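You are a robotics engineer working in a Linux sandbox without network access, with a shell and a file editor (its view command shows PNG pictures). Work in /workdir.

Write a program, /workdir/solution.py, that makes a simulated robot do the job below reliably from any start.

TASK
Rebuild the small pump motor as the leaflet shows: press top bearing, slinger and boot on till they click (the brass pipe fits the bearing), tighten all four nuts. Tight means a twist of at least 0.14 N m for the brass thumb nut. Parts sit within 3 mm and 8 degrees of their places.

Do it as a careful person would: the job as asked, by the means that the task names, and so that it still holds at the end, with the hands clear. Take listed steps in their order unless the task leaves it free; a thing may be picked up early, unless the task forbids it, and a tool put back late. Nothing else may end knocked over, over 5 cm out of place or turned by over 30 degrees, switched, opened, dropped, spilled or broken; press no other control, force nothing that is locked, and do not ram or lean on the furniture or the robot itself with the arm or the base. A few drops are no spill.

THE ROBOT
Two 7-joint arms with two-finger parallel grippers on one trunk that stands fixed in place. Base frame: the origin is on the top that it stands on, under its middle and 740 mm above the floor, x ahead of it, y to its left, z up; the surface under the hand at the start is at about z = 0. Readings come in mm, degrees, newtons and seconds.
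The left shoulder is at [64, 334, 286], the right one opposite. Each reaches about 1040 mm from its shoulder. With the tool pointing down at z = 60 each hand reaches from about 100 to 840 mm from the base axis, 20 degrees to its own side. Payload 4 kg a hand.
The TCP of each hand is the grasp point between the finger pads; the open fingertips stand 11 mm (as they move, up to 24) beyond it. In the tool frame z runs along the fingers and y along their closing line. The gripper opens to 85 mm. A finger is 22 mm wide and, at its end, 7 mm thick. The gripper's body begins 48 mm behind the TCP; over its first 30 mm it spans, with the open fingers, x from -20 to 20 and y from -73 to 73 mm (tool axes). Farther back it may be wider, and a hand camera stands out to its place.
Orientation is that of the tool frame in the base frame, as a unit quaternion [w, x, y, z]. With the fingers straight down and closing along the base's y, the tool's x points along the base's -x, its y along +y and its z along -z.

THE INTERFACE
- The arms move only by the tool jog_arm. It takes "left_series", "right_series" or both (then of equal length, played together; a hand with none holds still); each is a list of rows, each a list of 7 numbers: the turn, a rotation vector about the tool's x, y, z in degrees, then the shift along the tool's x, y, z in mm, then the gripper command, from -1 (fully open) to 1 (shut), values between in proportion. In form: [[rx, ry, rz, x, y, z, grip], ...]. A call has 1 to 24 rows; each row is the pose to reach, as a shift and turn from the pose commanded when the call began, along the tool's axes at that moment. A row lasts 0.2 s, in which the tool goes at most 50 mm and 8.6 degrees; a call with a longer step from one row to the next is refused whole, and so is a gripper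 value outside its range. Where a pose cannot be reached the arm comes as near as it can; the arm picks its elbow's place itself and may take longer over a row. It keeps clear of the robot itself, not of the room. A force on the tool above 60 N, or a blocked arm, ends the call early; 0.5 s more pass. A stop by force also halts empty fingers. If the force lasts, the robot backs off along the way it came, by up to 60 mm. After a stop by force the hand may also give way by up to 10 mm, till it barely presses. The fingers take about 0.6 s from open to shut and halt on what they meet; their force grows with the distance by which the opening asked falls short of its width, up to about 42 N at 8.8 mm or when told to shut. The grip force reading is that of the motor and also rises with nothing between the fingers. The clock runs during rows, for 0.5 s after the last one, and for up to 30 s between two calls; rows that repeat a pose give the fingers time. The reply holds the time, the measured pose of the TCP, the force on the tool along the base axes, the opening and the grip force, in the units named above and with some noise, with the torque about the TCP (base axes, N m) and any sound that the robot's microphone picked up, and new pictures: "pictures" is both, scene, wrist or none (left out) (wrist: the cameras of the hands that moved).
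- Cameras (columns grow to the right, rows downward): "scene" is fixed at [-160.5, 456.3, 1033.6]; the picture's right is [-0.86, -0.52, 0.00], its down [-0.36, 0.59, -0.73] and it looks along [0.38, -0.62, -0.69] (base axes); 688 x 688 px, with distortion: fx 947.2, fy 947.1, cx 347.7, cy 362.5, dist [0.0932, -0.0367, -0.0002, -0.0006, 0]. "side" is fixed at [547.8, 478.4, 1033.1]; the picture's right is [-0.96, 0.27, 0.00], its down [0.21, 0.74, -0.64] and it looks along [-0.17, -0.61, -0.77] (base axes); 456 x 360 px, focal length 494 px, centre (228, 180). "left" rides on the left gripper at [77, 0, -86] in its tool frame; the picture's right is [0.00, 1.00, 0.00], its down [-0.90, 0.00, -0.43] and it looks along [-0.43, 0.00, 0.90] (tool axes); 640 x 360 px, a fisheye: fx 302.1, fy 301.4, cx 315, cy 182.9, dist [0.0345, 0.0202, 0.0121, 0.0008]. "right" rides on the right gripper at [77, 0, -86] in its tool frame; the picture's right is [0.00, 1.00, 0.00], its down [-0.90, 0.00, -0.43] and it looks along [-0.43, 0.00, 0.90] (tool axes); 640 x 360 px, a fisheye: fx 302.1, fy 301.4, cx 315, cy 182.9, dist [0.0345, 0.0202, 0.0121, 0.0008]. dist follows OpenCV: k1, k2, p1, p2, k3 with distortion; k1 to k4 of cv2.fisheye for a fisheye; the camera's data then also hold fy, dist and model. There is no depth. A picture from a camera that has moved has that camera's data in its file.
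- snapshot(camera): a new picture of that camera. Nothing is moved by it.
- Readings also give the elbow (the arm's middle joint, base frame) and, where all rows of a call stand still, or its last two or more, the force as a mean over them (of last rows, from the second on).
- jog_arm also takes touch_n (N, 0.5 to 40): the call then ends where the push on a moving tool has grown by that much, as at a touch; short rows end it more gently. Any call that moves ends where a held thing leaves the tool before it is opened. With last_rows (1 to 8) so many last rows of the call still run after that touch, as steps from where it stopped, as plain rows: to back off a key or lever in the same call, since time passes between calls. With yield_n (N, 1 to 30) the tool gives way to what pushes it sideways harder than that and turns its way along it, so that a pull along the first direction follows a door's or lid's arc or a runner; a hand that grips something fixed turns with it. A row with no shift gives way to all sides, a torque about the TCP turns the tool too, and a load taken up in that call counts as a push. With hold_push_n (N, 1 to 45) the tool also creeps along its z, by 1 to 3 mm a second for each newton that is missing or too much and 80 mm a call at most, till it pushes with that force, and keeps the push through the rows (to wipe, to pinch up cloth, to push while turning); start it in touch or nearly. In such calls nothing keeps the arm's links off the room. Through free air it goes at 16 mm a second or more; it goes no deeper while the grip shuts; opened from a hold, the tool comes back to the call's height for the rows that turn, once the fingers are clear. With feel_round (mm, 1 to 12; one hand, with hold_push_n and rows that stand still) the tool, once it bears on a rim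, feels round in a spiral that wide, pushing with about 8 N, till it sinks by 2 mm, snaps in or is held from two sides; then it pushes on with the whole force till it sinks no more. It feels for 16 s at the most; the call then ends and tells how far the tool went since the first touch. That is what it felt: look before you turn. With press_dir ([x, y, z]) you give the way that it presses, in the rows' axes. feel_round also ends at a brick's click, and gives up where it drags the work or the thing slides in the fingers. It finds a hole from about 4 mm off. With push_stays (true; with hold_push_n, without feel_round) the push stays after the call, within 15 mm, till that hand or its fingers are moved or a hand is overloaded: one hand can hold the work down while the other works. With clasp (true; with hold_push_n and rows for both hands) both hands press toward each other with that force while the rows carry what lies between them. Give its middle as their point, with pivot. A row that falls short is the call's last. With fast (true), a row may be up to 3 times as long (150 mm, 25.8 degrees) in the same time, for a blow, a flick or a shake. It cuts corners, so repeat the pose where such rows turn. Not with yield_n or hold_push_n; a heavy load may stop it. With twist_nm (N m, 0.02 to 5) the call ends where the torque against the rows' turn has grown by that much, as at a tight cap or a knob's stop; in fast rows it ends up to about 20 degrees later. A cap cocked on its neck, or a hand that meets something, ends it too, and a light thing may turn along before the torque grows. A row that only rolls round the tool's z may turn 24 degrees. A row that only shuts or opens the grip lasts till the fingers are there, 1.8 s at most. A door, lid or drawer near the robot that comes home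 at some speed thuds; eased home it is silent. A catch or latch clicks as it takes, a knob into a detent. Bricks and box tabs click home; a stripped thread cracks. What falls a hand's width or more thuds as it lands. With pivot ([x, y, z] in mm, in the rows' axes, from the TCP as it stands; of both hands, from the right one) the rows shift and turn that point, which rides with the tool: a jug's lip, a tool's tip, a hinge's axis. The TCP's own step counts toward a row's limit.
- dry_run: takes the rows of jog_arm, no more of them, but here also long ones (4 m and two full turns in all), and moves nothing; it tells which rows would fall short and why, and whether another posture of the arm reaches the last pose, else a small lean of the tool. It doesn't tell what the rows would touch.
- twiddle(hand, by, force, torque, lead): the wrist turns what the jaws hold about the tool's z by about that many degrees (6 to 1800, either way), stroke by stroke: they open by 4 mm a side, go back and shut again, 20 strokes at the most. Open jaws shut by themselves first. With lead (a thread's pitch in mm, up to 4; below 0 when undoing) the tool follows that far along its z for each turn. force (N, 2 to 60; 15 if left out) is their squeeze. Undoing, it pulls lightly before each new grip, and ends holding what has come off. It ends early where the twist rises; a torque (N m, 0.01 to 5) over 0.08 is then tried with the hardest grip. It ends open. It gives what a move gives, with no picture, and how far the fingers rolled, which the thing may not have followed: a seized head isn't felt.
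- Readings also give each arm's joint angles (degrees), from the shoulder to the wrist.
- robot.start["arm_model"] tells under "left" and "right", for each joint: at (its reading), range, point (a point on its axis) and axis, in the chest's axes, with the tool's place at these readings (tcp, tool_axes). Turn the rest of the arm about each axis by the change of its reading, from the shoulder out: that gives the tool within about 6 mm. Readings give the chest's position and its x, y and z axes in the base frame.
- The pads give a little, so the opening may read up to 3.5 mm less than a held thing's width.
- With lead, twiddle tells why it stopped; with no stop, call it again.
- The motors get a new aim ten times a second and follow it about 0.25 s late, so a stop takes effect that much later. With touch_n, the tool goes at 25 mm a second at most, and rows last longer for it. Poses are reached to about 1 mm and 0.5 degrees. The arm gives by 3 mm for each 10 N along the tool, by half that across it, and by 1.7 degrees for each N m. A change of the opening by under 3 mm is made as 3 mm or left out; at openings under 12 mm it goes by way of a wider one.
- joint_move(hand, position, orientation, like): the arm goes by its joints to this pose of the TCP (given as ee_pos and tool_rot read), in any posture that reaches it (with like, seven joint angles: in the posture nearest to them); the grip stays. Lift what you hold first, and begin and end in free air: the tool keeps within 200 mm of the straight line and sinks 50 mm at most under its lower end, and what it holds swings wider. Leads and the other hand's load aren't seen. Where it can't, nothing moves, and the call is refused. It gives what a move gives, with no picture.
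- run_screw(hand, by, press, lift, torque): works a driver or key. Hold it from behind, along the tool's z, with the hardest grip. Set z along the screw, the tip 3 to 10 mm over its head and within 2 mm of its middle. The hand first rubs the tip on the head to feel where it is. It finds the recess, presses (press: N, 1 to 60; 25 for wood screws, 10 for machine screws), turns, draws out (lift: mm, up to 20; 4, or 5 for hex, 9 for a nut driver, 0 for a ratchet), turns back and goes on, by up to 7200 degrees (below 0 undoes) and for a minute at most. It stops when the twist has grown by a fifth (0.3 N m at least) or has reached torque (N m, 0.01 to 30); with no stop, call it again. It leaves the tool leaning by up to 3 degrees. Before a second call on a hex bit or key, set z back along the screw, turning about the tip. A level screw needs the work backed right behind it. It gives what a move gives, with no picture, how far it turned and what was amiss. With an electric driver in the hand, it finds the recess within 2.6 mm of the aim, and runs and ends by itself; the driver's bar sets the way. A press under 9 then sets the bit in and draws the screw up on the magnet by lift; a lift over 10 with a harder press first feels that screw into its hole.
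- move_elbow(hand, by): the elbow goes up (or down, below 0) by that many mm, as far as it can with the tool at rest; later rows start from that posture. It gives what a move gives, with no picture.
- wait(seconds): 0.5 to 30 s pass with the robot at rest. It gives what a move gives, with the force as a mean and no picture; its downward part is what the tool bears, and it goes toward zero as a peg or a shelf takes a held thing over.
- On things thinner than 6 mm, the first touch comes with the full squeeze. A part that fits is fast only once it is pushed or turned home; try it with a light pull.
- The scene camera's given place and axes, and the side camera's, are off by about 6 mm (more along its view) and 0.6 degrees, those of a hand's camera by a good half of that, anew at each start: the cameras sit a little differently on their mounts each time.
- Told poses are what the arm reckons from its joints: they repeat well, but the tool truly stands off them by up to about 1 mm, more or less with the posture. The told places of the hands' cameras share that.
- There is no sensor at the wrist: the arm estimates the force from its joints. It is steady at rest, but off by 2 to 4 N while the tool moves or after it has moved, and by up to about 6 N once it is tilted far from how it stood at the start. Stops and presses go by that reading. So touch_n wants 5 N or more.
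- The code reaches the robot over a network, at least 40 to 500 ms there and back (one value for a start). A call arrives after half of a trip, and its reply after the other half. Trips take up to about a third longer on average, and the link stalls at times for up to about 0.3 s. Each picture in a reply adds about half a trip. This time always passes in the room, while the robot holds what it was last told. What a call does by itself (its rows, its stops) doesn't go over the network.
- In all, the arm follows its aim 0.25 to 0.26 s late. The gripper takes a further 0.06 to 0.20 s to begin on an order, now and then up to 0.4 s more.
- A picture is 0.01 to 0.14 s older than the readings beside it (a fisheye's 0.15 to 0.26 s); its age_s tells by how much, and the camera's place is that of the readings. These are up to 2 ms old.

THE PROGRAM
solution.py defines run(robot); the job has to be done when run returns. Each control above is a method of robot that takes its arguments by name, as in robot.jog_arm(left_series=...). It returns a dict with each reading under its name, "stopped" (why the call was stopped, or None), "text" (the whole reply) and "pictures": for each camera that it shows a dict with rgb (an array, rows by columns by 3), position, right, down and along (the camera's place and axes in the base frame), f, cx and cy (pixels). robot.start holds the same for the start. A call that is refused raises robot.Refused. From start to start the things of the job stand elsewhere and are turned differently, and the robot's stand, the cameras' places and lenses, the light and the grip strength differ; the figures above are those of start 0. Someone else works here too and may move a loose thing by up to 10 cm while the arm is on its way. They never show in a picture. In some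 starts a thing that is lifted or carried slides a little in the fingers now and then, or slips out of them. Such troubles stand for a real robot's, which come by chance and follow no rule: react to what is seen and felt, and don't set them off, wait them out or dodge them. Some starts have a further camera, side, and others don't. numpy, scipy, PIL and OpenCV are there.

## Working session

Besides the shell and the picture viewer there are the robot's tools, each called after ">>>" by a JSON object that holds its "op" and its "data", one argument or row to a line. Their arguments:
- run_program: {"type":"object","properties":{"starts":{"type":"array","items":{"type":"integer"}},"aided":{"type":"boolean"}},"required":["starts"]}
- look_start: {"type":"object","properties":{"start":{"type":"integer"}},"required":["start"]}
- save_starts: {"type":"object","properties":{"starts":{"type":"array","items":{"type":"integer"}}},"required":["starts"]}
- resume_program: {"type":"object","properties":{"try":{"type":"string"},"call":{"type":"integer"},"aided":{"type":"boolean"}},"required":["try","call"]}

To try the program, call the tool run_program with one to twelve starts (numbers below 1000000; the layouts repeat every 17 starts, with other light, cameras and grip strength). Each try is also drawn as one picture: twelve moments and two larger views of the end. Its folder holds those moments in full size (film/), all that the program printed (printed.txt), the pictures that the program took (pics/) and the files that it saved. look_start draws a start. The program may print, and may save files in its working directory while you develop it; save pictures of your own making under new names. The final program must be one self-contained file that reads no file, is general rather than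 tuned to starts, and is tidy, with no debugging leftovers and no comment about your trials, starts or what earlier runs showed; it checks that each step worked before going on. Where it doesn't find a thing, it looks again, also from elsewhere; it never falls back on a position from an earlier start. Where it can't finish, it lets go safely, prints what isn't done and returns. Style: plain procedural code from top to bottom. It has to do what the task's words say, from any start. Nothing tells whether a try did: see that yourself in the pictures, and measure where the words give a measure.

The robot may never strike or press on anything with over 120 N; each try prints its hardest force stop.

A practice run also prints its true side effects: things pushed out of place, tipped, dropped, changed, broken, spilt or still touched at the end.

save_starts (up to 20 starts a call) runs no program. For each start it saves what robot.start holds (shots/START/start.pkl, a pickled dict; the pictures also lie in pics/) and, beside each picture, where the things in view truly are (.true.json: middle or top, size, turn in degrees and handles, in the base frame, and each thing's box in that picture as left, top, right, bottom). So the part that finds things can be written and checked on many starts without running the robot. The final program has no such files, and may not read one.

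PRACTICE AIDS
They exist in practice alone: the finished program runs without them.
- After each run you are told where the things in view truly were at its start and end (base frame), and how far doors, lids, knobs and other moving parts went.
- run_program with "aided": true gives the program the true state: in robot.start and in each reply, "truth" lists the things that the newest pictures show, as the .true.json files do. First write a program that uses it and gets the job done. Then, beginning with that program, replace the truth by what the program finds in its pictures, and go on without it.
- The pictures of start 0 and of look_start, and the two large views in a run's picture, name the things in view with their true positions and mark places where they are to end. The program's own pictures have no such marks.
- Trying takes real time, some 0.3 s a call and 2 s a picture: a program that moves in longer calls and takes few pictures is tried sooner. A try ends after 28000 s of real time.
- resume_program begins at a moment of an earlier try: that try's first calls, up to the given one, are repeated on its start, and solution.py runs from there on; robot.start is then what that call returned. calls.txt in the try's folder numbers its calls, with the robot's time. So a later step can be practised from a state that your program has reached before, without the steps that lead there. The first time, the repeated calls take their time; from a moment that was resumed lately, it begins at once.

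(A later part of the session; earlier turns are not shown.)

```bash
cd /workdir; cat dev/src/50_arm.py dev/src/55_survey.py
```

```text
# ---------------------------------------------------------------- moving the arm

class Trouble(Exception):
    """A step that could not be done."""


class Refusal(Trouble):
    """A move that the robot would not make."""


class NoWay(Trouble):
    """A pose to which no clear route leads."""


def call(control, **arguments):
    """Calls the robot, and keeps track of the pose that the hand is told to hold."""
    try:
        reply = getattr(S.robot, control)(**arguments)
    except S.robot.Refused as refusal:
        S.aim, S.aim_axes = tool()
        raise Refusal('the robot refused a move (%s)' % refusal)
    S.reply = {**{k: v for k, v in S.reply.items() if k.startswith(('left_', 'right_'))}, **reply}
    tcp, axes = tool()
    S.aim = np.where(np.abs(tcp - S.aim) > 1.5, tcp, S.aim)
    if np.linalg.norm(turn_between(axes, S.aim_axes)) > 1.5:
        S.aim_axes = axes
    note(control, arguments)  #DBG
    if S.held and opening() < S.held.least:
        kind, S.held = S.held.kind, None
        raise Trouble('the %s slipped out of the fingers' % kind)
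    return S.reply


def tool(hand='right'):
    w, x, y, z = S.reply[hand + '_tool_rot']
    return np.array(S.reply[hand + '_ee_pos'], float), Rotation.from_quat([x, y, z, w]).as_matrix()


def here():
    heading = bearing_of([-S.aim_axes[1, 1], S.aim_axes[0, 1]])
    return np.array([*S.aim, heading, -math.degrees(math.asin(S.aim_axes[:2, 2] @ unit(heading)))])


def raised(pose, by):
    return pose + [0, 0, by, 0, 0]


def backed(pose, by):
    return pose - np.r_[tool_axes(*pose[3:])[:, 2] * by, 0, 0]


def opening():
    return S.reply['right_width']


def arm_points(q):
    """The tool's place and axes, and each joint's place and axis, at these joint angles."""
    turn, shift, points, axes = np.eye(3), np.zeros(3), [], []
    for angle, rest, point, axis in zip(q, S.arm.at, S.arm.points, S.arm.axes):
        points.append(turn @ point + shift)
        axes.append(turn @ axis)
        step = turn_about(axis, angle - rest)
        turn, shift = turn @ step, turn @ (point - step @ point) + shift
    return turn @ S.arm.tcp + shift, turn @ S.arm.tool, np.array(points), np.array(axes)


def solve_joints(pose, swing):
    """Joint angles that reach the pose with the upper arm twisted by about that much, or None."""
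    goal = tool_axes(*pose[3:])
    side = bearing_of((pose[:3] - 310 * goal[:, 2])[:2] - S.base)
    q = np.array([side - swing, 15, swing, 100, 0, 60, wrap(pose[3] - side)])
    for i in range(30):
        tcp, axes, points, joints = arm_points(q)
        error = np.r_[(pose[:3] - tcp) / 300, Rotation.from_matrix(goal @ axes.T).as_rotvec()]
        if np.abs(error).max() < 1e-3 and i > 8:
            return q
        slope = np.vstack([np.cross(joints, tcp - points).T / 300, joints.T])
        inverse = slope.T @ np.linalg.inv(slope @ slope.T + 1e-3 * np.eye(6))
        upright = np.radians(q - swing) * [0, 0, -0.4 * (i < 8), 0, 0, 0, 0]
        step = inverse @ (error - slope @ upright) + upright
        q = np.clip(q + np.degrees(step) * min(1, 0.4 / np.abs(step).max()), *S.arm.range.T)
    return None


def arm_gap(points):
    """How much room the arm's links have to spare, from the wall, the robot's mast and its other shoulder."""
    links = np.vstack([np.linspace(points[a], points[b], 16) for a, b in ((1, 3), (3, 5), (5, 6))])[:, :2]
    return min(points[[3, 5], 1].min() - S.wall - 62, np.hypot(*links.T).min() - 106,
               np.hypot(*(links - S.base * [1, -1]).T).min() - 140)


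def posture(pose):
    """Joint angles that reach the pose with the elbow up and the links clear, or None."""
    for swing in (0, 35, -35, 70, -70):
        q = solve_joints(pose, swing)
        if q is None and not swing:
            break
        if q is not None and arm_gap(arm_points(q)[2]) > 0:
            return q
    return None


def reachable(*poses, spare=0):
    """Whether the arm reaches all these poses, with so many degrees to spare in each joint.

    Those are ruled out that need the wrist where it has just failed to go.
    """
    if any(np.linalg.norm((backed(pose, 300) - backed(other, 300))[:3]) < 35 for pose in poses for other in S.beyond):
        return False
    return all(q is not None and np.abs(q[:, None] - S.arm.range).min() >= spare for q in map(posture, poses))


def jog(pose, step=40, hold=0, width=None, pictures='none', **options):
    """Moves straight to the pose and stays there for some rows. Returns why it was stopped, or None."""
    if width is not None:
        S.width = width
    turn, shift = turn_between(S.aim_axes, tool_axes(*pose[3:])), (pose[:3] - S.aim) @ S.aim_axes
    turn *= np.linalg.norm(turn) > 0.5
    count = min(max(1, math.ceil(np.linalg.norm(shift) / step), math.ceil(np.linalg.norm(turn) / 8)), 24 - hold)
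    rows = [[*(np.r_[turn, shift] * min(1, (i + 1) / count)).tolist(), float(np.clip(1 - S.width / 42.5, -1, 1))]
            for i in range(count + hold)]
    S.aim, S.aim_axes = pose[:3], S.aim_axes @ Rotation.from_rotvec(turn, degrees=True).as_matrix()
    reply = call('jog_arm', right_series=rows, pictures=pictures, **options)
    if 'out of reach' in reply['text'] and np.linalg.norm(tool()[0] - pose[:3]) > 2:
        S.beyond.append(pose)
        raise Trouble('the arm fell short')
    return reply['stopped']


def move(pose, **options):
    """Moves straight to a pose in free air."""
    if jog(pose, **options):
        raise Trouble('the hand met something')


def look(pose, **options):
    """Goes to a pose close by and takes a picture there."""
    stopped = jog(pose, hold=2, pictures='wrist', **options)
    picture = call('snapshot', camera='right')['pictures'] if stopped else S.reply['pictures']
    keep(picture['right'])  #DBG
    return hand_view(picture['right'], *tool(), opening())


def joint_move(pose, q):
    S.aim, S.aim_axes = pose[:3], tool_axes(*pose[3:])
    x, y, z, w = Rotation.from_matrix(S.aim_axes).as_quat().tolist()
    if call('joint_move', hand='right', position=pose[:3].tolist(), orientation=[w, x, y, z], like=q.tolist())['stopped']:
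        raise Trouble('the arm met something')


def grip(width):
    jog(here(), width=width)


def load_points(tcp, axes):
    """Points on the rims of the held part."""
    if not S.held:
        return np.array([tcp])
    return (rim_points(S.held.kind) @ S.held.axes.T + S.held.foot) @ axes.T + tcp


def way_is_clear(room, a, b, least):
    """Whether the arm has this much room while its joints go from angles a to b; a tight way may be tighter at its ends."""
    (first, one, joints, _), (last, other, _, _) = arm_points(a), arm_points(b)
    leans_round = min(one[2, 2], other[2, 2]) > -0.96 and abs(b - a)[6] > 170
    if leans_round or any(np.abs(np.r_[a, b] - way).max() < 30 for way in S.refused):
        return False
    spare = min(0, arm_gap(joints)) - 4
    count = 2 + int(np.abs(b - a).max() / 2)
    for t in sorted(np.linspace(0, 1, count + 1), key=lambda t: t * count % 5):
        tcp, axes, points, _ = arm_points(a + (b - a) * t)
        low = tcp - [0, 0, 12 * min(1, 8 * t, 8 - 8 * t)]
        need = least if least > 6 else min(least, np.linalg.norm(tcp - [first, last], axis=1).min() / 4 - 1.5)
        if (np.linalg.norm(tcp - first - (last - first) * t) > 170 or arm_gap(points) < spare
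                or min(hand_gap(room, low, axes, opening()), gap(room, load_points(low, axes))) < need):
            return False
    return True


def find_route(room, goal, least):
    """The shortest clear route: straight up, by the joints through any stops, and straight down to the goal.

    The stops are picked from poses scattered along the way and from those by which the hand has come.
    """
    start, now = here(), np.array(S.reply['right_joint angles'])
    hang = start[2] - min(load_points(*tool())[:, 2].min(), start[2] - 25)
    ups, downs = ([raised(pose, by) for by in sorted({max(0, z + hang - pose[2]) for z in (0, 60, 100, 140, 180, 220)})]
                  for pose in (start, goal))
    sides, vias = [bearing_of(pose[:2] - S.base) for pose in (start, goal)], []
    rolls = [wrap(pose[3] - side) for pose, side in zip((start, goal), sides)]
    for t, swing, reach, z in np.random.default_rng(least).random((40, 4)):
        side = np.interp(t, (0, 1), sides) + 50 * (swing - 0.5)
        vias.append(np.array([*(S.base + (250 + 250 * reach) * unit(side)), 110 + 150 * z + hang,
                              side + np.interp(t, (0, 1), rolls), 0]))
    poses = ups + downs + vias + S.trail[-8:]
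    angles = functools.lru_cache(None)(lambda i: posture(poses[i]) if i else now)
    ends = range(len(ups), len(ups) + len(downs))
    queue, done = [((poses[i][2] - start[2]) / 5 + 10 * (i > 0), [i]) for i in range(len(ups))], set()
    while queue:
        cost, route = heapq.heappop(queue)
        i = route[-1]
        if i == -1:
            route[-1] = len(ups)
            return [(poses[k], angles(k)) for k in route]
        if i in done or angles(i) is None or len(route) > 1 and not way_is_clear(room, angles(route[-2]), angles(i), least):
            continue
        done.add(i)
        if i in ends:
            heapq.heappush(queue, (cost, route + [-1]))
        for k in range(len(ups), len(poses)):
            extra = (poses[k][2] - goal[2]) / 5 + 10 * (k > ends[0]) if k in ends else 150 + k
            heapq.heappush(queue, (cost + extra + 1, route + [k]))
    return None


def travel(goal, width=None):
    """Goes to a pose in free air, clear of everything on the bench; if it can, also of where parts may have gone.

    The empty fingers are set to the width before the hand comes down.
    """
    routes = (find_route(free_room(margin=margin), goal, least) for margin, least in ((100, 15), (0, 15), (0, 6), (0, 2)))
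    route = next(filter(None, routes), None)
    log('travel', goal, route and [pose[:3].round().tolist() for pose, _ in route[:-1]])
    if not route:
        raise NoWay('no way leads to where the hand has to go')
    if route[0][0][2] > here()[2] + 1:
        move(route[0][0])
    for pose, q in route[1:-1]:
        try:
            joint_move(pose, q)
            S.trail.append(pose)
        except Refusal:
            S.refused.append(np.r_[S.reply['right_joint angles'], q])
            log('REFUSED', pose, q, np.array(S.reply['right_joint angles']))
            if len(S.refused) % 5 == 0:
                S.beyond.append(goal)
                raise NoWay('the robot finds no way to where the hand has to go')
            return travel(goal, width)
    if width is not None:
        S.width = width
        if here()[2] > goal[2] + 3 and opening() > width + 15:
            grip(width)
    if here()[2] > goal[2] + 3:
        move(goal)


def read_arm(start):
    model, chest = start['arm_model']['right'], np.array(start['chest position'])
    axes = np.array(model['axis'], float)
    S.arm = SimpleNamespace(
        at=model['at'], range=np.array(model['range']) + np.outer([2.5] * 6 + [6], [1, -1]),
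        points=np.array(model['point']) + chest,
        axes=axes / np.linalg.norm(axes, axis=1, keepdims=True), tcp=np.array(model['tcp']) + chest,
        tool=np.array(model['tool_axes'], float).T)
    S.base = S.arm.points[0, :2]

# ---------------------------------------------------------------- looking the bench over

# Rounds of views: the hand's height and heading, and its places relative to the jig.
SURVEYS = [
    (300, 0, [(60, 30), (60, -150), (60, -330), (-130, -330), (-250, -350), (-130, -150), (-130, 30), (-220, 90)]),
    (260, -90, [(-250, 200), (-80, 200), (90, 170), (90, -60), (-60, -60), (-200, -20), (-60, -230), (90, -250), (-200, -300)]),
]


def park_left():
    """Swings the left hand round its shoulder, out of the right one's way."""
    tcp, axes = tool('left')
    shoulder = S.base * [1, -1]
    side, reach = bearing_of(tcp[:2] - shoulder), np.linalg.norm(tcp[:2] - shoulder)
    way = [[*(shoulder + (reach + (310 - reach) * t) * unit(side + (30 - side) * t)), tcp[2] + (380 - tcp[2]) * t]
           for t in np.linspace(0, 1, 21)[1:]]
    call('jog_arm', left_series=[[0, 0, 0, *((p - tcp) @ axes).tolist(), -1] for p in way], fast=True, pictures='none')


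def view_from(pose):
    """Takes a picture from high over the bench, or returns None where the arm can't go there."""
    pose = np.array(pose, float)
    q = posture(pose)
    if q is None or S.heights is not None and hand_gap(free_room(), pose[:3], tool_axes(*pose[3:]), 85) < 8:
        return None
    with contextlib.suppress(NoWay):
        if S.heights is None:
            joint_move(pose, q)
        else:
            travel(pose)
        return look(pose, width=85)


def find_jig():
    """Finds the jig, and learns from views of it how the hand's camera sits on its mount."""
    rough = rough_jig([read_picture(picture) for picture in S.reply['pictures'].values()])
    park_left()
    cams = []
    for y in (None, -250, 0, -450):
        if y is not None:
            cams.append(view_from([380, y, 380, 0, 0]))
            rough = rough_jig(cams + [read_picture(call('snapshot', camera='scene')['pictures']['scene'])])
        if rough is not None:
            first = 90 if S.reply['right_joint angles'][6] > 0 else -90
            views = [view_from([*rough, z, heading, 0]) for heading, z in ((first, 180), (0, 290), (-first, 180), (0, 180))]
            views = [cam for cam in views if cam]
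            mount, S.jig, S.jig_yaw, quality = calibrate(views, rough)
            if quality > 0.45 and len(views) > 2:
                S.mount, S.bench = mount, S.jig[2]
                return [mounted(cam, mount) for cam in views]
    raise Trouble('the jig was not found')


def wanted():
    """The kinds of all the parts that should be on the bench."""
    return [kind for kind in SHAPES for _ in range(COUNTS.get(kind, 1) - S.fitted.count(kind))]


def missing():
    """The kinds of the parts that should be on the bench but are not known to be there."""
    return list((Counter(wanted()) - Counter(p.kind for p in S.loose)).elements())


def study(kind, xy):
    """Looks at the place of a part from close by and from three sides. Returns how the part rests there, or None."""
    room, cams, sides, size = free_room(), [], [], max(height_of(kind), 2 * radius_of(kind))
    for z in 50 + 0.8 * size + np.array([0, 40, 90, 150]):
        views = [(side, side + turn) for side in range(0, 360, 20) for turn in (90, -90)]
        for side, heading in sorted(views, key=lambda v: abs(wrap(v[1] - here()[3]))):
            pose = np.array([*(xy + 0.75 * (z + 86) * unit(side) - 40 * unit(heading)), z, heading, 0])
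            sight = np.linspace([*xy, 10], pose[:3] + [*(77 * unit(heading)), 86], 40)
            sight = sight[(sight[:, 2] > size) & (np.linalg.norm(sight[:, :2] - xy, axis=1) > size / 2 + 12)]
            if (len(cams) < 3 and all(abs(wrap(side - other)) > 70 for other in sides)
                    and gap(room, sight, 0) > 3
                    and hand_gap(room, pose[:3], tool_axes(heading, 0), 85) > 15 and reachable(pose)):
                cams += filter(None, [view_from(pose)])
                sides.append(side)
    part = cams and make_out(cams, kind, xy)
    log('study', kind, xy, len(cams), cams and [(o.xy.round(1).tolist(), round(o.tilt), round(o.yaw), round(o.sure, 2), round(o.merit, 2)) for o in S.options if o is part or frame_of(o)[1][:, 2] @ frame_of(part)[1][:, 2] < 0.8][:3])
    return part if cams and evidence(part) > (0.24 if len(cams) > 1 else 0.5) else None


def bare_ground(cams):
    """The cells of the map that show the mat or hold a loose part."""
    ground = map_ground()
    bare = np.float32(colour_map(cams, 'mat', ground + [0, 0, 6])[1] > 0.5) * (ground[..., 0] < S.jig[0] + 190)
    for xy, radius, height in itertools.chain(*map(footprint, S.loose)):
        draw_disc(bare, xy, radius + 5 + height / 3, 1)
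    return cv2.erode(bare * (S.heights == 0), np.ones((3, 3)))


def search(cams, kind, hints):
    """Looks for a part that has strayed, where the bench used to be bare and is now covered. Returns it or None."""
    ground, radius = map_ground(), radius_of(kind)
    colour = [tube[4] for tube in SHAPES[kind] if tube[4]][-1]
    like, _, covered = colour_map(cams, colour, ground + [0, 0, min(radius, height_of(kind), 12)])
    new = S.bare * covered ** 3 * (0.4 + like)
    for xy, reach, _ in itertools.chain(*map(footprint, S.loose)):
        draw_disc(new, xy, reach + 4, 0)
    spots = peaks_of(ring_mean(new, 0, max(radius, height_of(kind) / 4)), ground, radius + 5, 4)
    hints = hints + [xy for xy in spots if all(np.linalg.norm(xy - other) > radius for other in hints)]
    guesses, seen = sorted((make_out(best_views(cams, kind, xy, 3), kind, xy) for xy in hints), key=promise)[::-1], []
    log('search', kind, [(g.xy.round().tolist(), round(g.tilt), round(g.sure, 2), round(evidence(g), 2)) for g in guesses])
    S.dbg = ring_mean(new, 0, max(radius, height_of(kind) / 4)), spots  #DBG
    for guess in guesses[:3]:
        if evidence(guess) > 0.18 and all(promise(part) < min(0.5, evidence(guess) + 0.1) for part in seen):
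            seen += filter(None, [study(kind, guess.xy)])
    return max(seen, key=promise, default=None)


def is_unmoved(cams, part):
    """Whether a part seems to be where it was. A low one is left till it is needed, and then looked at from close by."""
    return not is_among(part, S.let_down) and (
        height_of(part.kind) < 15 or match(best_views(cams, part.kind, part.xy), part, 4).sure > 0.18)


def survey(cams):
    """Finds the parts and maps what else is on the bench. Where one is missing, it looks again from elsewhere.

    Later on, a part that isn't where it was may have fallen, so it is searched for in any pose.
    """
    known, studied = S.loose, []
    for z, heading, spots in SURVEYS:
        for xy in S.jig[:2] + spots:
            if np.linalg.norm(xy - S.base) > 200:
                cams += filter(None, [view_from([*xy, z, heading, 0])])
        if not cams:
            continue
        S.loose = found = find_parts(cams, wanted())
        log('found', len(S.loose), 'of', len(wanted()), [(p.kind, p.xy.round().tolist(), round(p.sure, 2)) for p in S.loose])
        if S.bare is not None:
            S.loose = studied + [p for p in known if not is_among(p, studied) and is_unmoved(cams, p)]
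            map_bench(cams)
            for kind in sorted(missing(), key=lambda kind: -radius_of(kind) * height_of(kind)):
                part = search(cams, kind, [p.xy for p in found + known if p.kind == kind and not is_among(p, S.loose)])
                if part:
                    studied.append(part)
                    S.loose.append(part)
        map_bench(cams)
        if not missing() and (S.bare is not None or min(p.sure for p in found) > 0.2):
            break
    if S.bare is None:
        S.bare = bare_ground(cams)
    for part in S.loose:
        if part.kind == 'stator' and not part.tilt:
            part.yaw = nameplate(cams, part.xy)[0]
```

```bash
cd /workdir; cat dev/src/60_pick.py
```

```text
# ---------------------------------------------------------------- taking parts and putting them down

def rise_of(part):
    """How far a part rises over the fingertips that hold it."""
    return 2 * radius_of(part.kind) if part.tilt else height_of(part.kind) - GRIPS[part.kind][1]


def is_askew(part, heading):
    return part.tilt % 180 and abs(wrap(part.yaw - heading, 180)) > 8


def span_of(part, heading):
    """How wide a part is between fingers with this heading."""
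    if not part.tilt:
        return 2 * GRIPS[part.kind][0]
    slant = abs(math.sin(math.radians(part.tilt)) * math.sin(math.radians(part.yaw - heading)))
    across, length, cos = 2 * radius_of(part.kind), height_of(part.kind), math.sqrt(1 - slant ** 2)
    return across * cos + length * slant if length < 35 else (across + 22 * slant) / (cos + 1e-6)


def grasp_pose(part, heading, lean):
    """The pose that holds a part; a leaning hand holds it near the fingers' low corner.

    A fallen part is held by its widest tube.
    """
    sin, cos = math.sin(math.radians(abs(lean))), math.cos(math.radians(lean))
    if part.tilt:
        foot, axes = frame_of(part)
        z0, z1 = max(SHAPES[part.kind], key=lambda tube: tube[1])[2:4]
        point = foot + axes[:, 2] * np.clip((z0 + z1) / 2, *((z1 - 20, z1) if part.tilt < 135 else (z0, z0 + 20)))
        spare = point[2] - S.bench - 1.5
        across = max(0, 11 - spare / (sin + cos)) * np.clip(lean / 45, -1, 1)
        inside = min(8, (spare - (11 - abs(across)) * sin) / cos)
    else:
        _, height, floor = GRIPS[part.kind]
        across, inside = np.clip(lean / 4, -9, 9), 0
        point = np.array([*part.xy, S.bench + max(height, floor + 1.5 + (11 - abs(across)) * sin)])
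    tips = fingertip(min(85, span_of(part, heading)))
    return np.array([*(point - tool_axes(heading, lean) @ [across, 0, tips - inside]), heading, lean])


def hover_pose(part, grasp):
    return backed(grasp, rise_of(part) + 32 + (35 if radius_of(part.kind) > 25 and not part.tilt else 0))


def suits_jig(kind, yaw):
    """Whether a part with this yaw in the hand can be fitted: on the stator the fingers must pass between the studs."""
    return kind != 'stator' or abs(wrap(yaw, 90)) < 17 and abs(wrap(yaw)) > 45


def ways_to_take(part):
    """Groups of headings and leans, each with what it costs; the better groups first.

    A standing part is best taken upright, a fallen one with the wrist leaning toward its top, so that the hand can stand it up.
    Where there is no room for that, it is taken askew, to be laid elsewhere.
    """
    around, leans = part.yaw + np.arange(0, 360, 5), range(-60, 46, 5)
    if not part.tilt:
        return [[(heading, 0, 0) for heading in around if suits_jig(part.kind, part.yaw - heading)],
                [(heading, lean, abs(lean) / 4) for heading in around for lean in leans]]
    if part.tilt == 180:
        return [[(heading, lean, abs(abs(lean) - 50) / 2) for heading in around for lean in leans]]
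    ways = [(part.yaw + turn, lean, lean * side) for turn, side in ((0, 1), (180, -1)) for lean in leans]
    either = part.kind in EITHER_WAY_UP and part.tilt == 90
    return [[(heading, lean, abs((abs(toward) if either else toward) - min(45, part.tilt / 2))) for heading, lean, toward in ways],
            [(heading, lean, abs(wrap(heading - part.yaw, 90)) / 2 + abs(lean) / 4)
             for heading in around for lean in leans if span_of(part, heading) < 76]]


def grasps(part, room):
    """Yields the poses and openings with which the part can be taken, the best first."""
    for ways, least in zip(ways_to_take(part), (0 if part.tilt == 180 else 2, 0)):
        options = []
        for (heading, lean, cost), margin in itertools.product(ways, (6, 3)):
            pose, width = grasp_pose(part, heading, lean), min(85, span_of(part, heading) + 2 * margin)
            side = (pose[:2] + 310 * math.sin(math.radians(lean)) * unit(heading)) - S.base
            if np.linalg.norm(side) > 200 and abs(wrap(heading - bearing_of(side))) < 170:
                spare = hand_gap(room, pose[:3], tool_axes(heading, lean), width)
                if spare > least:
                    options.append((cost + 40 / spare + 12 / margin + abs(wrap(heading)) / 90, pose, width))
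        for _, pose, width in sorted(options, key=lambda o: o[0]):
            hover = hover_pose(part, pose)
            if hand_gap(room, hover[:3], tool_axes(*pose[3:]), width) > 0 and reachable(pose, hover, spare=3 * (part.tilt > 0)):
                yield pose, width


def can_take(part, room):
    return next(grasps(part, room), None) is not None


def face_nameplate(part):
    """Looks at the stator from its sides until it is clear which way its nameplate faces. Returns whether it is."""
    cams, tried, aim, doubt, room = [], [], part.yaw, 360, free_room()
    for _ in range(7):
        poses = [np.array([*(part.xy + out * unit(side)), z, side + turn, 0])
                 for side in range(0, 360, 15) for out, z, turn in ((60, 150, 0), (100, 230, 0), (190, 260, 180))
                 if all(abs(wrap(side - old)) > 25 for old in tried)]
        poses.sort(key=lambda p: abs(wrap(bearing_of(p[:2] - part.xy) - aim)) + p[2] / 4)
        pose = next((p for p in poses if hand_gap(room, p[:3], tool_axes(*p[3:]), 85) > 12 and reachable(p)), None)
        if pose is None:
            break
        tried.append(bearing_of(pose[:2] - part.xy))
        cams += filter(None, [view_from(pose)])
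        if not cams:
            continue
        part.yaw, doubt, seen = nameplate(cams, examine(cams, 'stator', part.xy).xy)
        log('nameplate', part.yaw, doubt)
        if doubt < 9:
            break
        aim = part.yaw if doubt < 90 else np.convolve(np.tile(seen, 3), np.hanning(121), 'same')[360:720].argmin()
    return doubt < 30


def gauge(cam, carried=True):
    """Measures how the held part sits in the fingers; one that was carried may have slid down and tipped in them."""
    held, tall = S.held, height_of(S.held.kind) > 50
    if held_askew():
        return
    middle = held.foot + held.axes[:, 2] * (([0, 0, fingertip(held.width) - 3] - held.foot) @ held.axes[:, 2])

    def sits(x):
        tilt = turn_about((0, 1, 0), x[3])
        return middle + x[:3] + tilt @ (held.foot - middle), tilt @ held.axes

    def seen(x):
        foot, axes = sits(x)
        return cam.tcp + cam.tool @ foot, cam.tool @ axes

    across, down, tip = (0.75, 2.2, 1.5) if carried else (1.5, 0.2, 0.2)
    spread = np.array([across, 0.15 if len(S.centres) > 1 else 0.7, down, tip if tall else 0.01])
    prior = np.array([0, np.median(S.centres or [0]) - held.foot[1], 0, 0])
    steps = np.stack(np.meshgrid(*(np.arange(-n, n + 1) * 0.5 for n in (8, round(3 * spread[1]), round(6 * down)))), -1)
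    steps, options = steps.reshape(-1, 3), []
    for tilt in range(-12, 13) if tall and carried else [0]:
        origin, axes = seen(prior + [0, 0, 0, tilt])
        edges = outline_in(cam, held.kind, origin, axes)
        scores = edge_score(cam, edges, steps @ cam.tool.T) - 0.004 * (((steps / spread[:3]) ** 2).sum(1) + abs(tilt))
        options.append((scores.max(), prior + [*steps[scores.argmax()], tilt], placed(edges, -origin @ axes, axes.T)))
    score, start, edges = max(options, key=lambda o: o[0])
    x, share = fit_edges(lambda x: [(cam, placed(edges, *seen(x)))], start, spread, (2, 1.5, 1.5), prior)
    log('gauge', held.kind, round(score, 2), x.round(2).tolist(), share)
    if share > 0.3:
        held.foot, held.axes = sits(x)
        if radius_of(held.kind) >= 15 and not carried:
            S.centres.append(held.foot[1])
    versus_truth()  #DBG


def reach_round(part, pose):
    """Lowers the open fingers round a part. Where one of them lands on it, they try a little to either side."""
    across, middle = tool_axes(*pose[3:])[:, 1], np.median(S.centres or [0]) / 2
    for shift in (0, math.copysign(1.2, middle), -math.copysign(1.2, middle)):
        goal = pose - np.r_[across * (middle + shift), 0, 0]
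        move(backed(goal, rise_of(part) + 5))
        if not jog(goal, step=4, touch_n=9):
            return
    S.let_down.append(part)
    raise Trouble('the fingers do not go round the ' + part.kind)


def close_on(part):
    """Shuts the fingers on a part. Returns a picture of it, and the least opening at which they still hold it."""
    cam, span = look(here(), width=0), span_of(part, here()[3])
    least = min(height_of(part.kind), 1.4 * radius_of(part.kind)) if is_askew(part, here()[3]) else span
    if not least - 4 < opening() < span + 2:
        S.let_down.append(part)
        raise Trouble('the fingers missed the ' + part.kind)
    return cam, min(least, opening() + 1) - 3.5


def hover_over(part):
    """Brings the open hand over a part. Returns the pose that is to hold it."""
    for pose, width in itertools.islice(grasps(part, free_room([part])), 0, 40, 5):
        with contextlib.suppress(NoWay):
            log('take', part.kind, pose, width)
            travel(hover_pose(part, pose), width)
            return pose
    raise Trouble('the hand has no room to take the ' + part.kind)


def take(part):
    """Takes a part from the bench and lifts it a little, clear of the wall. A neighbour in the way is set aside first."""
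    if not can_take(part, free_room([part])):
        for other in sorted(S.loose, key=lambda p: np.linalg.norm(p.xy - part.xy))[1:5]:
            if other.kind != 'pipe' and can_take(part, free_room([part, other])) and can_take(other, free_room([other])):
                take(other)
                set_aside(away_from=part.xy)
                break
    pose = hover_over(part)
    if not pinpoint(look(hover_pose(part, pose)), part):
        raise Trouble('the %s is no longer where it was' % part.kind)
    if part.kind == 'pipe' and S.home is None:
        S.home = part.xy
    pose = grasp_pose(part, *pose[3:])
    if part.kind in EITHER_WAY_UP and part.tilt and frame_of(part)[1][:, 2] @ tool_axes(*pose[3:])[:, 2] > 0:
        part.tilt, part.yaw = 180 - part.tilt, part.yaw + 180
    reach_round(part, pose)
    (cam, least), (foot, axes) = close_on(part), frame_of(part)
    foot, axes = (foot - cam.tcp) @ cam.tool, tool_axes(*pose[3:]).T @ axes
    if not is_askew(part, pose[3]):
        foot[1] = 0
    S.held = SimpleNamespace(kind=part.kind, foot=foot, axes=axes, width=opening(), least=least, part=part)
    S.loose = [p for p in S.loose if p is not part]
    gauge(cam, carried=False)
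    move(raised(here(), 30), step=15)
    overhang = S.wall - load_points(*tool())[:, 1].min()
    if overhang > 0:
        move(here() + [0, overhang + 10, 0, 0, 0], step=10)


def held_lean():
    return bearing_of(-S.held.axes[[2, 0], 2])


def held_askew():
    return abs(S.held.axes[1, 2]) > 0.1


def held_yaw(heading):
    """Which way the held part faces when the hand has this heading."""
    return bearing_of(tool_axes(heading, held_lean()) @ S.held.axes[:, 0])


def holding_at(foot, heading):
    """The pose at which the held part stands upright with its foot at that point."""
    return np.array([*(foot - tool_axes(heading, held_lean()) @ S.held.foot), heading, held_lean()])


def held_foot():
    tcp, axes = tool()
    return tcp + axes @ S.held.foot


def depth():
    return held_foot()[2] - S.bench


def sink(pose):
    """Lowers the hand to the pose, or until what it holds bears on something."""
    for _ in range(4):
        before = here()[2]
        if before > pose[2] + 9:
            jog(raised(pose, 7), step=4, touch_n=7)
        jog(raised(pose, max(0, here()[2] - 9 - pose[2])), step=1, touch_n=5)
        if here()[2] < pose[2] + 5 or here()[2] > before - 3:
            return


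def let_go():
    width, S.held = S.held.width, None
    grip(min(85, width + 11))


def leans_to_put_down():
    """The leans with which the hand can put the held part down, the best first.

    A squat part settles by itself from a small tilt; one that can't be stood up in one go is laid on its side.
    """
    upright, squat, now = held_lean(), height_of(S.held.kind) < 30, here()[4]
    if not S.held.part.tilt or held_askew():
        return [now if held_askew() else upright]
    upright = now + wrap(upright - now) if S.held.part.tilt < 150 else now - math.copysign(abs(wrap(upright - now)), now)
    best, less, side = (np.clip(upright - math.copysign(tilt, upright - now), -60, 45) for tilt in (0, 15, 80 if squat else 90))
    return [lean for lean in (best, less) if abs(upright - lean) < (30 if squat else 4)] + [side]


def landing(xy, heading, lean):
    """The pose at which the held part comes down on the bench at xy, and how far the fingertips are over the bench then."""
    axes = tool_axes(heading, lean)
    middle = axes @ (S.held.foot + S.held.axes[:, 2] * height_of(S.held.kind) / 2)
    tips = (hand_points(round(S.held.width))[0] @ axes[2]).min()
    low = min(load_points(np.zeros(3), axes)[:, 2].min(), tips - 1.5)
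    return np.array([*(xy - middle[:2]), S.bench - low, heading, lean]), tips - low


def put_down(xy, heading, lean):
    """Puts the held part on the bench, and returns it. How a part that had fallen rests now is looked at anew."""
    held, offset = S.held, lean - held_lean()
    travel(raised(landing(xy, heading, lean)[0], 30))
    gauge(look(here()))
    pose, spare = landing(xy, heading, np.clip(held_lean() + offset, -62, 47))
    move(raised(pose, 16))
    sink(raised(pose, -min(3, spare - 1)))
    if here()[2] > pose[2] + 7:
        draw_disc(S.heights, xy, reach_of(held.kind), here()[2] - pose[2] + 5)
        raise Trouble('something is in the way of the ' + held.kind)
    part = resting(held.kind, xy, 0, held_yaw(heading))
    let_go()
    S.loose.append(part)
    move(hover_pose(held.part, here()))
    if held.part.tilt:
        part = study(held.kind, xy)
        S.loose[-1:] = filter(None, [part])
        if not part:
            raise Trouble('the %s did not stay where it was put' % held.kind)
    part.tight = held.part.tight
    return part


def has_room(room, pose, width):
    """Whether the hand can come to this pose and leave it with ease."""
    return (all(hand_gap(room, backed(pose, by)[:3], tool_axes(*pose[3:]), width) > 10 for by in (0, 60))
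            and reachable(pose, backed(pose, 130), raised(pose, 100), spare=5))


def set_aside(away_from=None):
    """Puts the held part on a free spot from which it can best be taken: standing if it can be, else on its side."""
    room, kind, now, options = free_room(finished=True), S.held.kind, here(), []
    width = min(85, S.held.width + 13)
    for spot in ground_grid(S.jig[:2] + [-330, -430], S.jig[:2] + [130, 240], 15).reshape(-1, 3):
        spare = gap(room, np.array([spot])) - reach_of(kind)
        if spare > 15 and 275 < np.linalg.norm(spot[:2] - S.base) < 600 and (
                away_from is None or np.linalg.norm(spot[:2] - away_from) > 130):
            detour = np.linalg.norm(spot[:2] - now[:2]) / 10 + np.linalg.norm(spot - S.jig) / 20
            cramped = max(0, S.wall + 260 - spot[1], 260 - np.linalg.norm(spot[:2])) / 2
            options.append((detour + cramped - min(spare, 60), spot[:2]))
    for lean, (_, xy) in itertools.product(leans_to_put_down(), sorted(options, key=lambda o: o[0])):
        turned = now[3] + bearing_of(xy - S.base) - bearing_of(now[:2] - S.base)
        for heading in turned + np.array(sorted(range(-150, 181, 30), key=abs)):
            top = tool_axes(heading, lean) @ S.held.axes[:, 2]
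            if top[2] < 0.8:
                lying = resting(kind, xy, 90, bearing_of(top))
                again = [grasp_pose(lying, lying.yaw + turn, way) for turn, way in ((180, -45), (0, 45))]
            else:
                again = [grasp_pose(resting(kind, xy), wrap(held_yaw(heading) + 90, 180) * (kind == 'stator'), 0)]
            pose = landing(xy, heading, lean)[0]
            if (gap(room, load_points(pose[:3], tool_axes(heading, lean))) > 10 and has_room(room, pose, width)
                    and any(has_room(room, p, width) for p in again)):
                log('set aside', kind, pose)
                with contextlib.suppress(NoWay):
                    return put_down(xy, heading, lean)
    raise Trouble('there is no free spot for the ' + kind)


def standing(kind):
    """The part of this kind that is next to be used, stood up if it has fallen. A bearing that proved tight comes last."""
    parts = [p for p in S.loose if p.kind == kind]
    if not parts:
        raise Trouble('the %s was not found' % kind)
    part = min(parts, key=lambda p: (p.tight, -p.tilt, np.linalg.norm(p.xy - S.jig[:2])))
    for count in range(7):
        if not part.tilt:
            return part
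        take(part)
        part = set_aside(away_from=part.xy if count > 1 else None)
    raise Trouble('the %s could not be stood up' % kind)


def fetch(kind):
    """Takes a part of this kind with the hand upright.

    One that needs a leaning hand is first stood elsewhere, and so is a stator whose nameplate doesn't show.
    """
    part = standing(kind)
    for _ in range(4):
        known = kind != 'stator' or face_nameplate(part)
        take(part)
        if known and abs(held_lean()) < 3 and suits_jig(kind, held_yaw(0)):
            return
        part = set_aside(away_from=None if known else part.xy)
    raise Trouble('the %s could not be taken upright' % kind)
```

```bash
cd /workdir; cat dev/src/70_fit.py dev/src/90_main.py
```

```text
# ---------------------------------------------------------------- fitting parts

def lower_onto(xy, entry, seat, heading):
    """Lowers the held part over a point of the jig, from its entry height until its foot is at its seat."""
    def at(z):
        return holding_at(on_jig(*xy, z), heading)

    travel(at(entry + 20))
    for count in range(3):
        gauge(look(at(entry + 20), step=15))
        move(at(entry + 6))
        sink(at(seat - 2))
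        if count and depth() > seat + 2.5:
            jog(here(), hold=3, hold_push_n=8, feel_round=3)
            sink(np.r_[here()[:2], at(seat - 2)[2:]])
        log('foot', (held_foot() - on_jig(*xy)).round(1).tolist(), 'seat', seat)
        if depth() < seat + 2.5:
            return
        move(raised(here(), entry + 6 - depth()), step=10)
    raise Trouble('the %s does not go down to its seat' % S.held.kind)


def inspect(kind, xy, seat, heading):
    """Looks from above at a part's place on the jig. Returns whether the part sits there."""
    pose = np.array([*on_jig(*xy, max(seat + height_of(kind) + 60, 135 + 60 * ('rotor' in S.fitted))), heading, 0])
    if np.linalg.norm(pose[:2] - here()[:2]) < 6:
        move(raised(here(), pose[2] - here()[2]), step=25)
    else:
        travel(pose)
    cam, heights, scores = look(pose, width=max(S.width, 45)), np.arange(-8, 26, 2), []
    if kind == 'spring':
        return edge_score(cam, circle(*on_jig(0, 0, 23), 11.8), disc_grid(1, 0.5)).max() > 0.25
    inner, outer, _, top, colour = SHAPES[kind][kind == 'fan']
    for z in seat + heights:
        origin = on_jig(*xy, z)
        edges = part_outline(kind, cam.eye - origin)
        edges = in_view(cam, placed(edges[edges[:, 2] > height_of(kind) - (5 if kind == 'fan' else 25)], origin, np.eye(3)))
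        scores.append(edge_score(cam, edges, disc_grid(1.5, 0.5)).max())
    score = np.array(scores)[abs(heights) <= 2].max()
    face = in_view(cam, circle(*on_jig(*xy, seat + top), (inner + outer) / 2))[:, :3]
    like = shifted(cam, likeness(cam, colour), face, disc_grid(1.5, 0.5)).mean(1).max()
    log('inspect', kind, round(score, 2), round(max(scores), 2), heights[np.argmax(scores)], like)
    if kind in ('rotor', 'fan', 'sleeve', 'bearing', 'bell') and seat + height_of(kind) > 100:
        find_tip(cam)
    return score * like > (0.23 if kind == 'spacer' else 0.15) and score > 0.85 * max(scores)


def find_tip(cam):
    """Measures where the tip of the shaft is; it leans a little until the end bell is on."""
    origin, shifts = on_jig(0, 0, SHAFT_TOP - height_of('rotor')), disc_grid(5, 0.5)
    edges = part_outline('rotor', cam.eye - origin)
    edges = edges[edges[:, 2] > 112]
    scores = edge_score(cam, placed(edges, origin, np.eye(3)), shifts)
    x, share = fit_edges(lambda x: [(cam, placed(edges, origin + x, np.eye(3)))], shifts[scores.argmax()], [2, 2, 0.3])
    log('tip', x.round(2).tolist(), share, scores.max())
    if share > 0.3:
        S.tip = x[:2] @ spin(S.jig_yaw)[:2, :2]


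def shift_by(shift):
    """Shifts the pose that the hand is told to hold, whatever it bears on."""
    count = min(20, math.ceil(np.linalg.norm(shift)))
    grip_order = float(np.clip(1 - S.width / 42.5, -1, 1))
    rows = [[0, 0, 0, *(shift @ S.aim_axes * min(1, (i + 1) / count)).tolist(), grip_order] for i in range(count + 2)]
    return call('jog_arm', right_series=rows, pictures='none')


def push_home():
    """Pushes down, harder step by step, until a click is heard. The hand leans in to make up for the arm's give."""
    start, clicked, count = here(), False, 0
    step = 3.5 * np.r_[-0.16 * unit(bearing_of(start[:2] - S.base) + 10), -1]
    while not clicked and count < 10 and S.reply['right_ft_force'][2] < 36:
        clicked, count = 'snap' in str(shift_by(step).get('heard')), count + 1
    shift_by(-count * step)
    return clicked


def press_top(xy, top, heading):
    """Presses with the shut fingertips on what stands at a point of the jig. Returns whether it clicked."""
    pose = np.array([*on_jig(*xy, top + fingertip(0)), heading, 0])
    if np.linalg.norm(pose[:2] - here()[:2]) > 6 or abs(wrap(heading - here()[3])) > 20:
        travel(raised(pose, 25))
    move(raised(pose, 25))
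    move(raised(pose, 6), width=0, hold=3)
    jog(raised(pose, -6), step=1, touch_n=5)
    log('touch', tool()[0][2] - fingertip(0) - S.bench, 'expected', top)
    clicked = abs(here()[2] - pose[2]) < 4 and push_home()
    move(raised(here(), 35), step=10)
    return clicked


def hand_pose_over(rotor):
    """A pose from which a bearing can be slid onto the rotor where it stands on the bench, or None."""
    room = free_room([rotor])
    for heading in sorted(range(-150, 151, 15), key=abs):
        low = raised(grasp_pose(resting('bearing', rotor.xy), heading, 0), 85)
        if hand_gap(room, low[:3], tool_axes(heading, 0), 30) > 12 and reachable(low, raised(low, 100)):
            return low
    return None


def is_tight(rotor):
    """Tries the held bearing lightly on the rotor's shaft: a press fit stops at its seat, a plain one slides past."""
    pose = hand_pose_over(rotor)
    if pose is None:
        raise Trouble('there is no room over the rotor')

    def at(z):
        return holding_at(np.array([*rotor.xy, S.bench + z]), pose[3])

    travel(at(185))
    cam = look(at(185))
    gauge(cam)
    blank_out(cam, load_points(cam.tcp, cam.tool))
    if not pinpoint(cam, rotor):
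        raise Trouble('the rotor is no longer where it was')
    move(at(170))
    move(at(142), step=15)
    sink(at(88))
    reached = depth()
    log('dry fit', reached)
    move(at(150), step=8)
    if reached > 99:
        raise Trouble('the bearing does not go onto the shaft')
    return reached > 91.5


def fetch_plain_bearing():
    """The two bearings look alike, but only one is a press fit on the shaft. This takes the other."""
    if not any(p.tight for p in S.loose):
        rotor = standing('rotor')
        if hand_pose_over(rotor) is None:
            take(rotor)
            rotor = set_aside()
        fetch('bearing')
        S.held.part.tight = is_tight(rotor)
        if not S.held.part.tight:
            return
        set_aside()
    fetch('bearing')


def screw(degrees):
    """Turns the nut between the fingers by that much, or until it is tight. Returns how far, and whether it is."""
    rolled, tight, S.held = 0, False, None
    for _ in range(8):
        if tight or rolled > degrees - 20:
            break
        reply = call('twiddle', hand='right', by=min(degrees - rolled, 1800), lead=PITCH, torque=0.2)
        rolled, tight = rolled + reply['fingers rolled'], 'torque asked' in str(reply['stopped'])
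    S.width = opening()
    return rolled, tight


def stud_heading(stud):
    return wrap(bearing_of(stud) + 90, 180)


# ---------------------------------------------------------------- the steps of the leaflet

def has_dropped_in(kind, xy, seats, heading):
    """Whether a part that is missing from the bench has come down in its place."""
    return kind in missing() and any(inspect(kind, xy, seat, heading) for seat in seats)


def fit(kind, xy, entry, release, seat, heading=0):
    """Fits a part at a point of the jig (the shaft's tip if None): lowers it, lets go, and checks where it sits."""
    xy = S.tip if xy is None else xy
    if not has_dropped_in(kind, xy, {seat, release}, heading):
        if kind == 'bearing' and kind not in S.fitted:
            fetch_plain_bearing()
        else:
            fetch(kind)
        turn = {'stator': wrap(180 + S.jig_yaw - held_yaw(0)), 'bell': wrap(S.jig_yaw - held_yaw(0), 90)}.get(kind, heading)
        lower_onto(xy, entry, release, turn)
        if kind == 'nut':
            screw(1500)
        else:
            if kind == 'slinger' and push_home():
                S.clicked.append(kind)
            let_go()
        if not inspect(kind, xy, seat, here()[3]):
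            raise Trouble('the %s does not sit in its place' % kind)
    S.fitted.append(kind)


def clear_the_jig():
    """Moves those parts away from the jig that the hand could not take, or would brush, as the motor grows."""
    room = free_room(S.loose, finished=True)
    for part in list(S.loose):
        distance = np.linalg.norm(part.xy - S.jig[:2])
        if part.kind not in ('spring', 'stator', 'pipe') and distance < 170 and any(part is p for p in S.loose):
            if part.kind == 'rotor' and distance < 125 or not can_take(part, room):
                take(part)
                set_aside()


def set_pipe_on():
    """Stands the pipe on the top bearing, and notes how it was held."""
    if not (S.pipe and has_dropped_in('pipe', S.tip, [126], 0)):
        take(standing('pipe'))
        heading = next((h for h in sorted(range(-150, 151, 30), key=abs)
                        if reachable(*(holding_at(on_jig(0, 0, z), h) for z in (125, 180)))), 0)
        S.pipe = SimpleNamespace(held=S.held, pose=holding_at(on_jig(*S.tip, 127), heading))
        lower_onto(S.tip, SHAFT_TOP, 125.7, heading)
        S.pipe.pose = here()
        let_go()
        move(hover_pose(S.pipe.held.part, here()))
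        log('pipe seen', inspect('pipe', S.tip, 126, here()[3]))
    S.fitted.append('pipe')


def press_bearing():
    if not press_top(S.tip, 190, 0):
        raise Trouble('the top bearing did not click')


def put_pipe_back():
    """Takes the pipe off the shaft, or from where it has strayed to, and stands it as it stood."""
    if 'pipe' in S.fitted or has_dropped_in('pipe', S.tip, [125], 0):
        held, pose = S.pipe.held, raised(S.pipe.pose, -1.2)
        travel(hover_pose(held.part, pose), held.width + 13)
        move(backed(pose, 22), hold=2)
        move(pose, step=4, touch_n=9)
        close_on(held.part)
        S.held, S.fitted = held, [kind for kind in S.fitted if kind != 'pipe']
        move(raised(here(), 50), step=10)
    else:
        pipe = standing('pipe')
        if np.linalg.norm(pipe.xy - S.home) < 20:
            return
        take(pipe)
    room, same = free_room(), -held_yaw(0)
    for turn, shift in itertools.product(sorted(range(-170, 181, 10), key=abs), sorted(disc_grid(20, 10), key=np.linalg.norm)):
        pose = landing(S.home + shift[:2], same + turn, held_lean())[0]
        axes = tool_axes(*pose[3:])
        if min(hand_gap(room, pose[:3], axes, 32), gap(room, load_points(pose[:3], axes))) > 0 and reachable(pose, raised(pose, 30)):
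            return put_down(S.home + shift[:2], same + turn, held_lean())
    raise Trouble('there is no room to put the pipe back')


def tighten_nuts():
    """Tightens the nuts crosswise, round after round, until none of them turns any more."""
    firm = 0
    for stud in [STUDS[i] for i in (0, 2, 1, 3)] * 4:
        pose = raised(grasp_pose(resting('nut', on_jig(*stud)[:2]), stud_heading(stud), 0), 120.5)
        travel(raised(pose, 45), 2 * GRIPS['nut'][0] + 11)
        move(raised(pose, 14))
        move(pose, step=4, touch_n=9)
        rolled, tight = screw(3000)
        if not (inspect('nut', stud, 120, here()[3]) and tight):
            raise Trouble('a nut does not tighten')
        firm = firm + 1 if rolled < 25 else 1
        if firm == 4:
            return
    raise Trouble('the nuts keep turning')


def press_slinger():
    """Presses the slinger once more where it has not clicked yet."""
    if 'slinger' not in S.clicked:
        slinger = resting('slinger', S.jig[:2])
        pose = raised(grasp_pose(slinger, 0, 0), 131.5)
        travel(raised(pose, 45), 28)
        move(pose, step=4, touch_n=9)
        close_on(slinger)
        clicked = push_home()
        grip(28)
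        move(raised(here(), 50), step=15)
        if not clicked:
            raise Trouble('the slinger did not click')


def press_boot():
    if not press_top(CUP, 83.5, 90):
        raise Trouble('the boot did not click')


# Each step: what it does, its function and that function's arguments.
STEPS = [
    ('clear the room round the jig', clear_the_jig),
    ('fit the wave spring', fit, 'spring', (0, 0), 27, 26, 14),
    ('fit the bottom bearing', fit, 'bearing', (0, 0), 27, 24.5, 22),
    ('fit the stator', fit, 'stator', (0, 0), STUD_TOP, 22, 22),
    ('fit the rotor', fit, 'rotor', (0, 0), 106, 22, 22),
    ('fit the fan', fit, 'fan', None, SHAFT_TOP, 76, 76),
    ('fit the sleeve', fit, 'sleeve', None, SHAFT_TOP, 103.5, 103.5),
    ('fit the top bearing', fit, 'bearing', None, SHAFT_TOP, 117, 116.7),
    ('set the pipe on the top bearing', set_pipe_on),
    ('press the top bearing on', press_bearing),
    ('put the pipe back', put_pipe_back),
    ('fit the end bell', fit, 'bell', (0, 0), SHAFT_TOP, 98, 98),
    *[('fit spacer %d' % (i + 1), fit, 'spacer', stud, STUD_TOP, 110, 110, stud_heading(stud)) for i, stud in enumerate(STUDS)],
    *[('run on nut %d' % (i + 1), fit, 'nut', stud, STUD_TOP, 124.8, 121.5, stud_heading(stud)) for i, stud in enumerate(STUDS)],
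    ('tighten the nuts', tighten_nuts),
    ('fit the slinger', fit, 'slinger', None, SHAFT_TOP, 131.5, 130.5),
    ('press the slinger on', press_slinger),
    ('fit the capacitor', fit, 'capacitor', CUP, 32, 12, 12, 90),
    ('fit the boot', fit, 'boot', CUP, 76, 62.7, 62.7, 90),
    ('press the boot on', press_boot),
]


def get_clear():
    """Lifts the hand straight out of whatever it was at, and puts down what it holds."""
    if not S.held:
        grip(min(85, opening() + 8))
    low = min(load_points(*tool())[:, 2].min(), here()[2] - 25) - S.bench
    over_jig = np.linalg.norm(here()[:2] - S.jig[:2]) < 110
    rise = (SHAFT_TOP + 15 if over_jig else 70) - low
    if rise > 0 and jog(raised(here(), rise), step=5, touch_n=15) and S.held:
        let_go()
        jog(raised(here(), rise), step=5, touch_n=15)
    if S.held:
        set_aside()


def attempt(step, *arguments):
    """Does a step. After a trouble it gets clear, looks the bench over anew and tries again."""
    S.refused, S.beyond = [], []
    for count in range(8):
        try:
            if count:
                get_clear()
                survey([])
            return step(*arguments)
        except (Trouble, ArithmeticError, LookupError, ValueError, cv2.error) as trouble:
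            print('Trouble: %s.' % trouble)
            log('TROUBLE', trouble, '' if isinstance(trouble, Trouble) else 'BUG ' + traceback.format_exc())
    raise Trouble('eight tries failed')


def run(robot):
    vars(S).update(robot=robot, reply=robot.start, mount=np.zeros(6), heights=None, bare=None, wall=-999, held=None,
                   pipe=None, home=None, width=85, centres=[], loose=[], let_down=[], refused=[], beyond=[], trail=[],
                   fitted=[], clicked=[], tip=np.zeros(2))
    S.aim, S.aim_axes = tool()
    read_arm(robot.start)
    steps = list(STEPS)
    try:
        if not restore(steps):  #DBG
         survey(find_jig())
        while steps:
            checkpoint(len(STEPS) - len(steps), steps[0][0])  #DBG
            attempt(*steps[0][1:])
            steps.pop(0)
    except Trouble as trouble:
        print('Stopped: %s. Not done: %s.' % (trouble, '; '.join(step[0] for step in steps)))
    try:
        if S.heights is not None:
            get_clear()
            view_from([*(S.jig[:2] + [0, -60]), 300, 0, 0])
    except Trouble as trouble:
        print('The hand could not be drawn clear: %s.' % trouble)
    if not steps:
        print('The motor is rebuilt.')
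```

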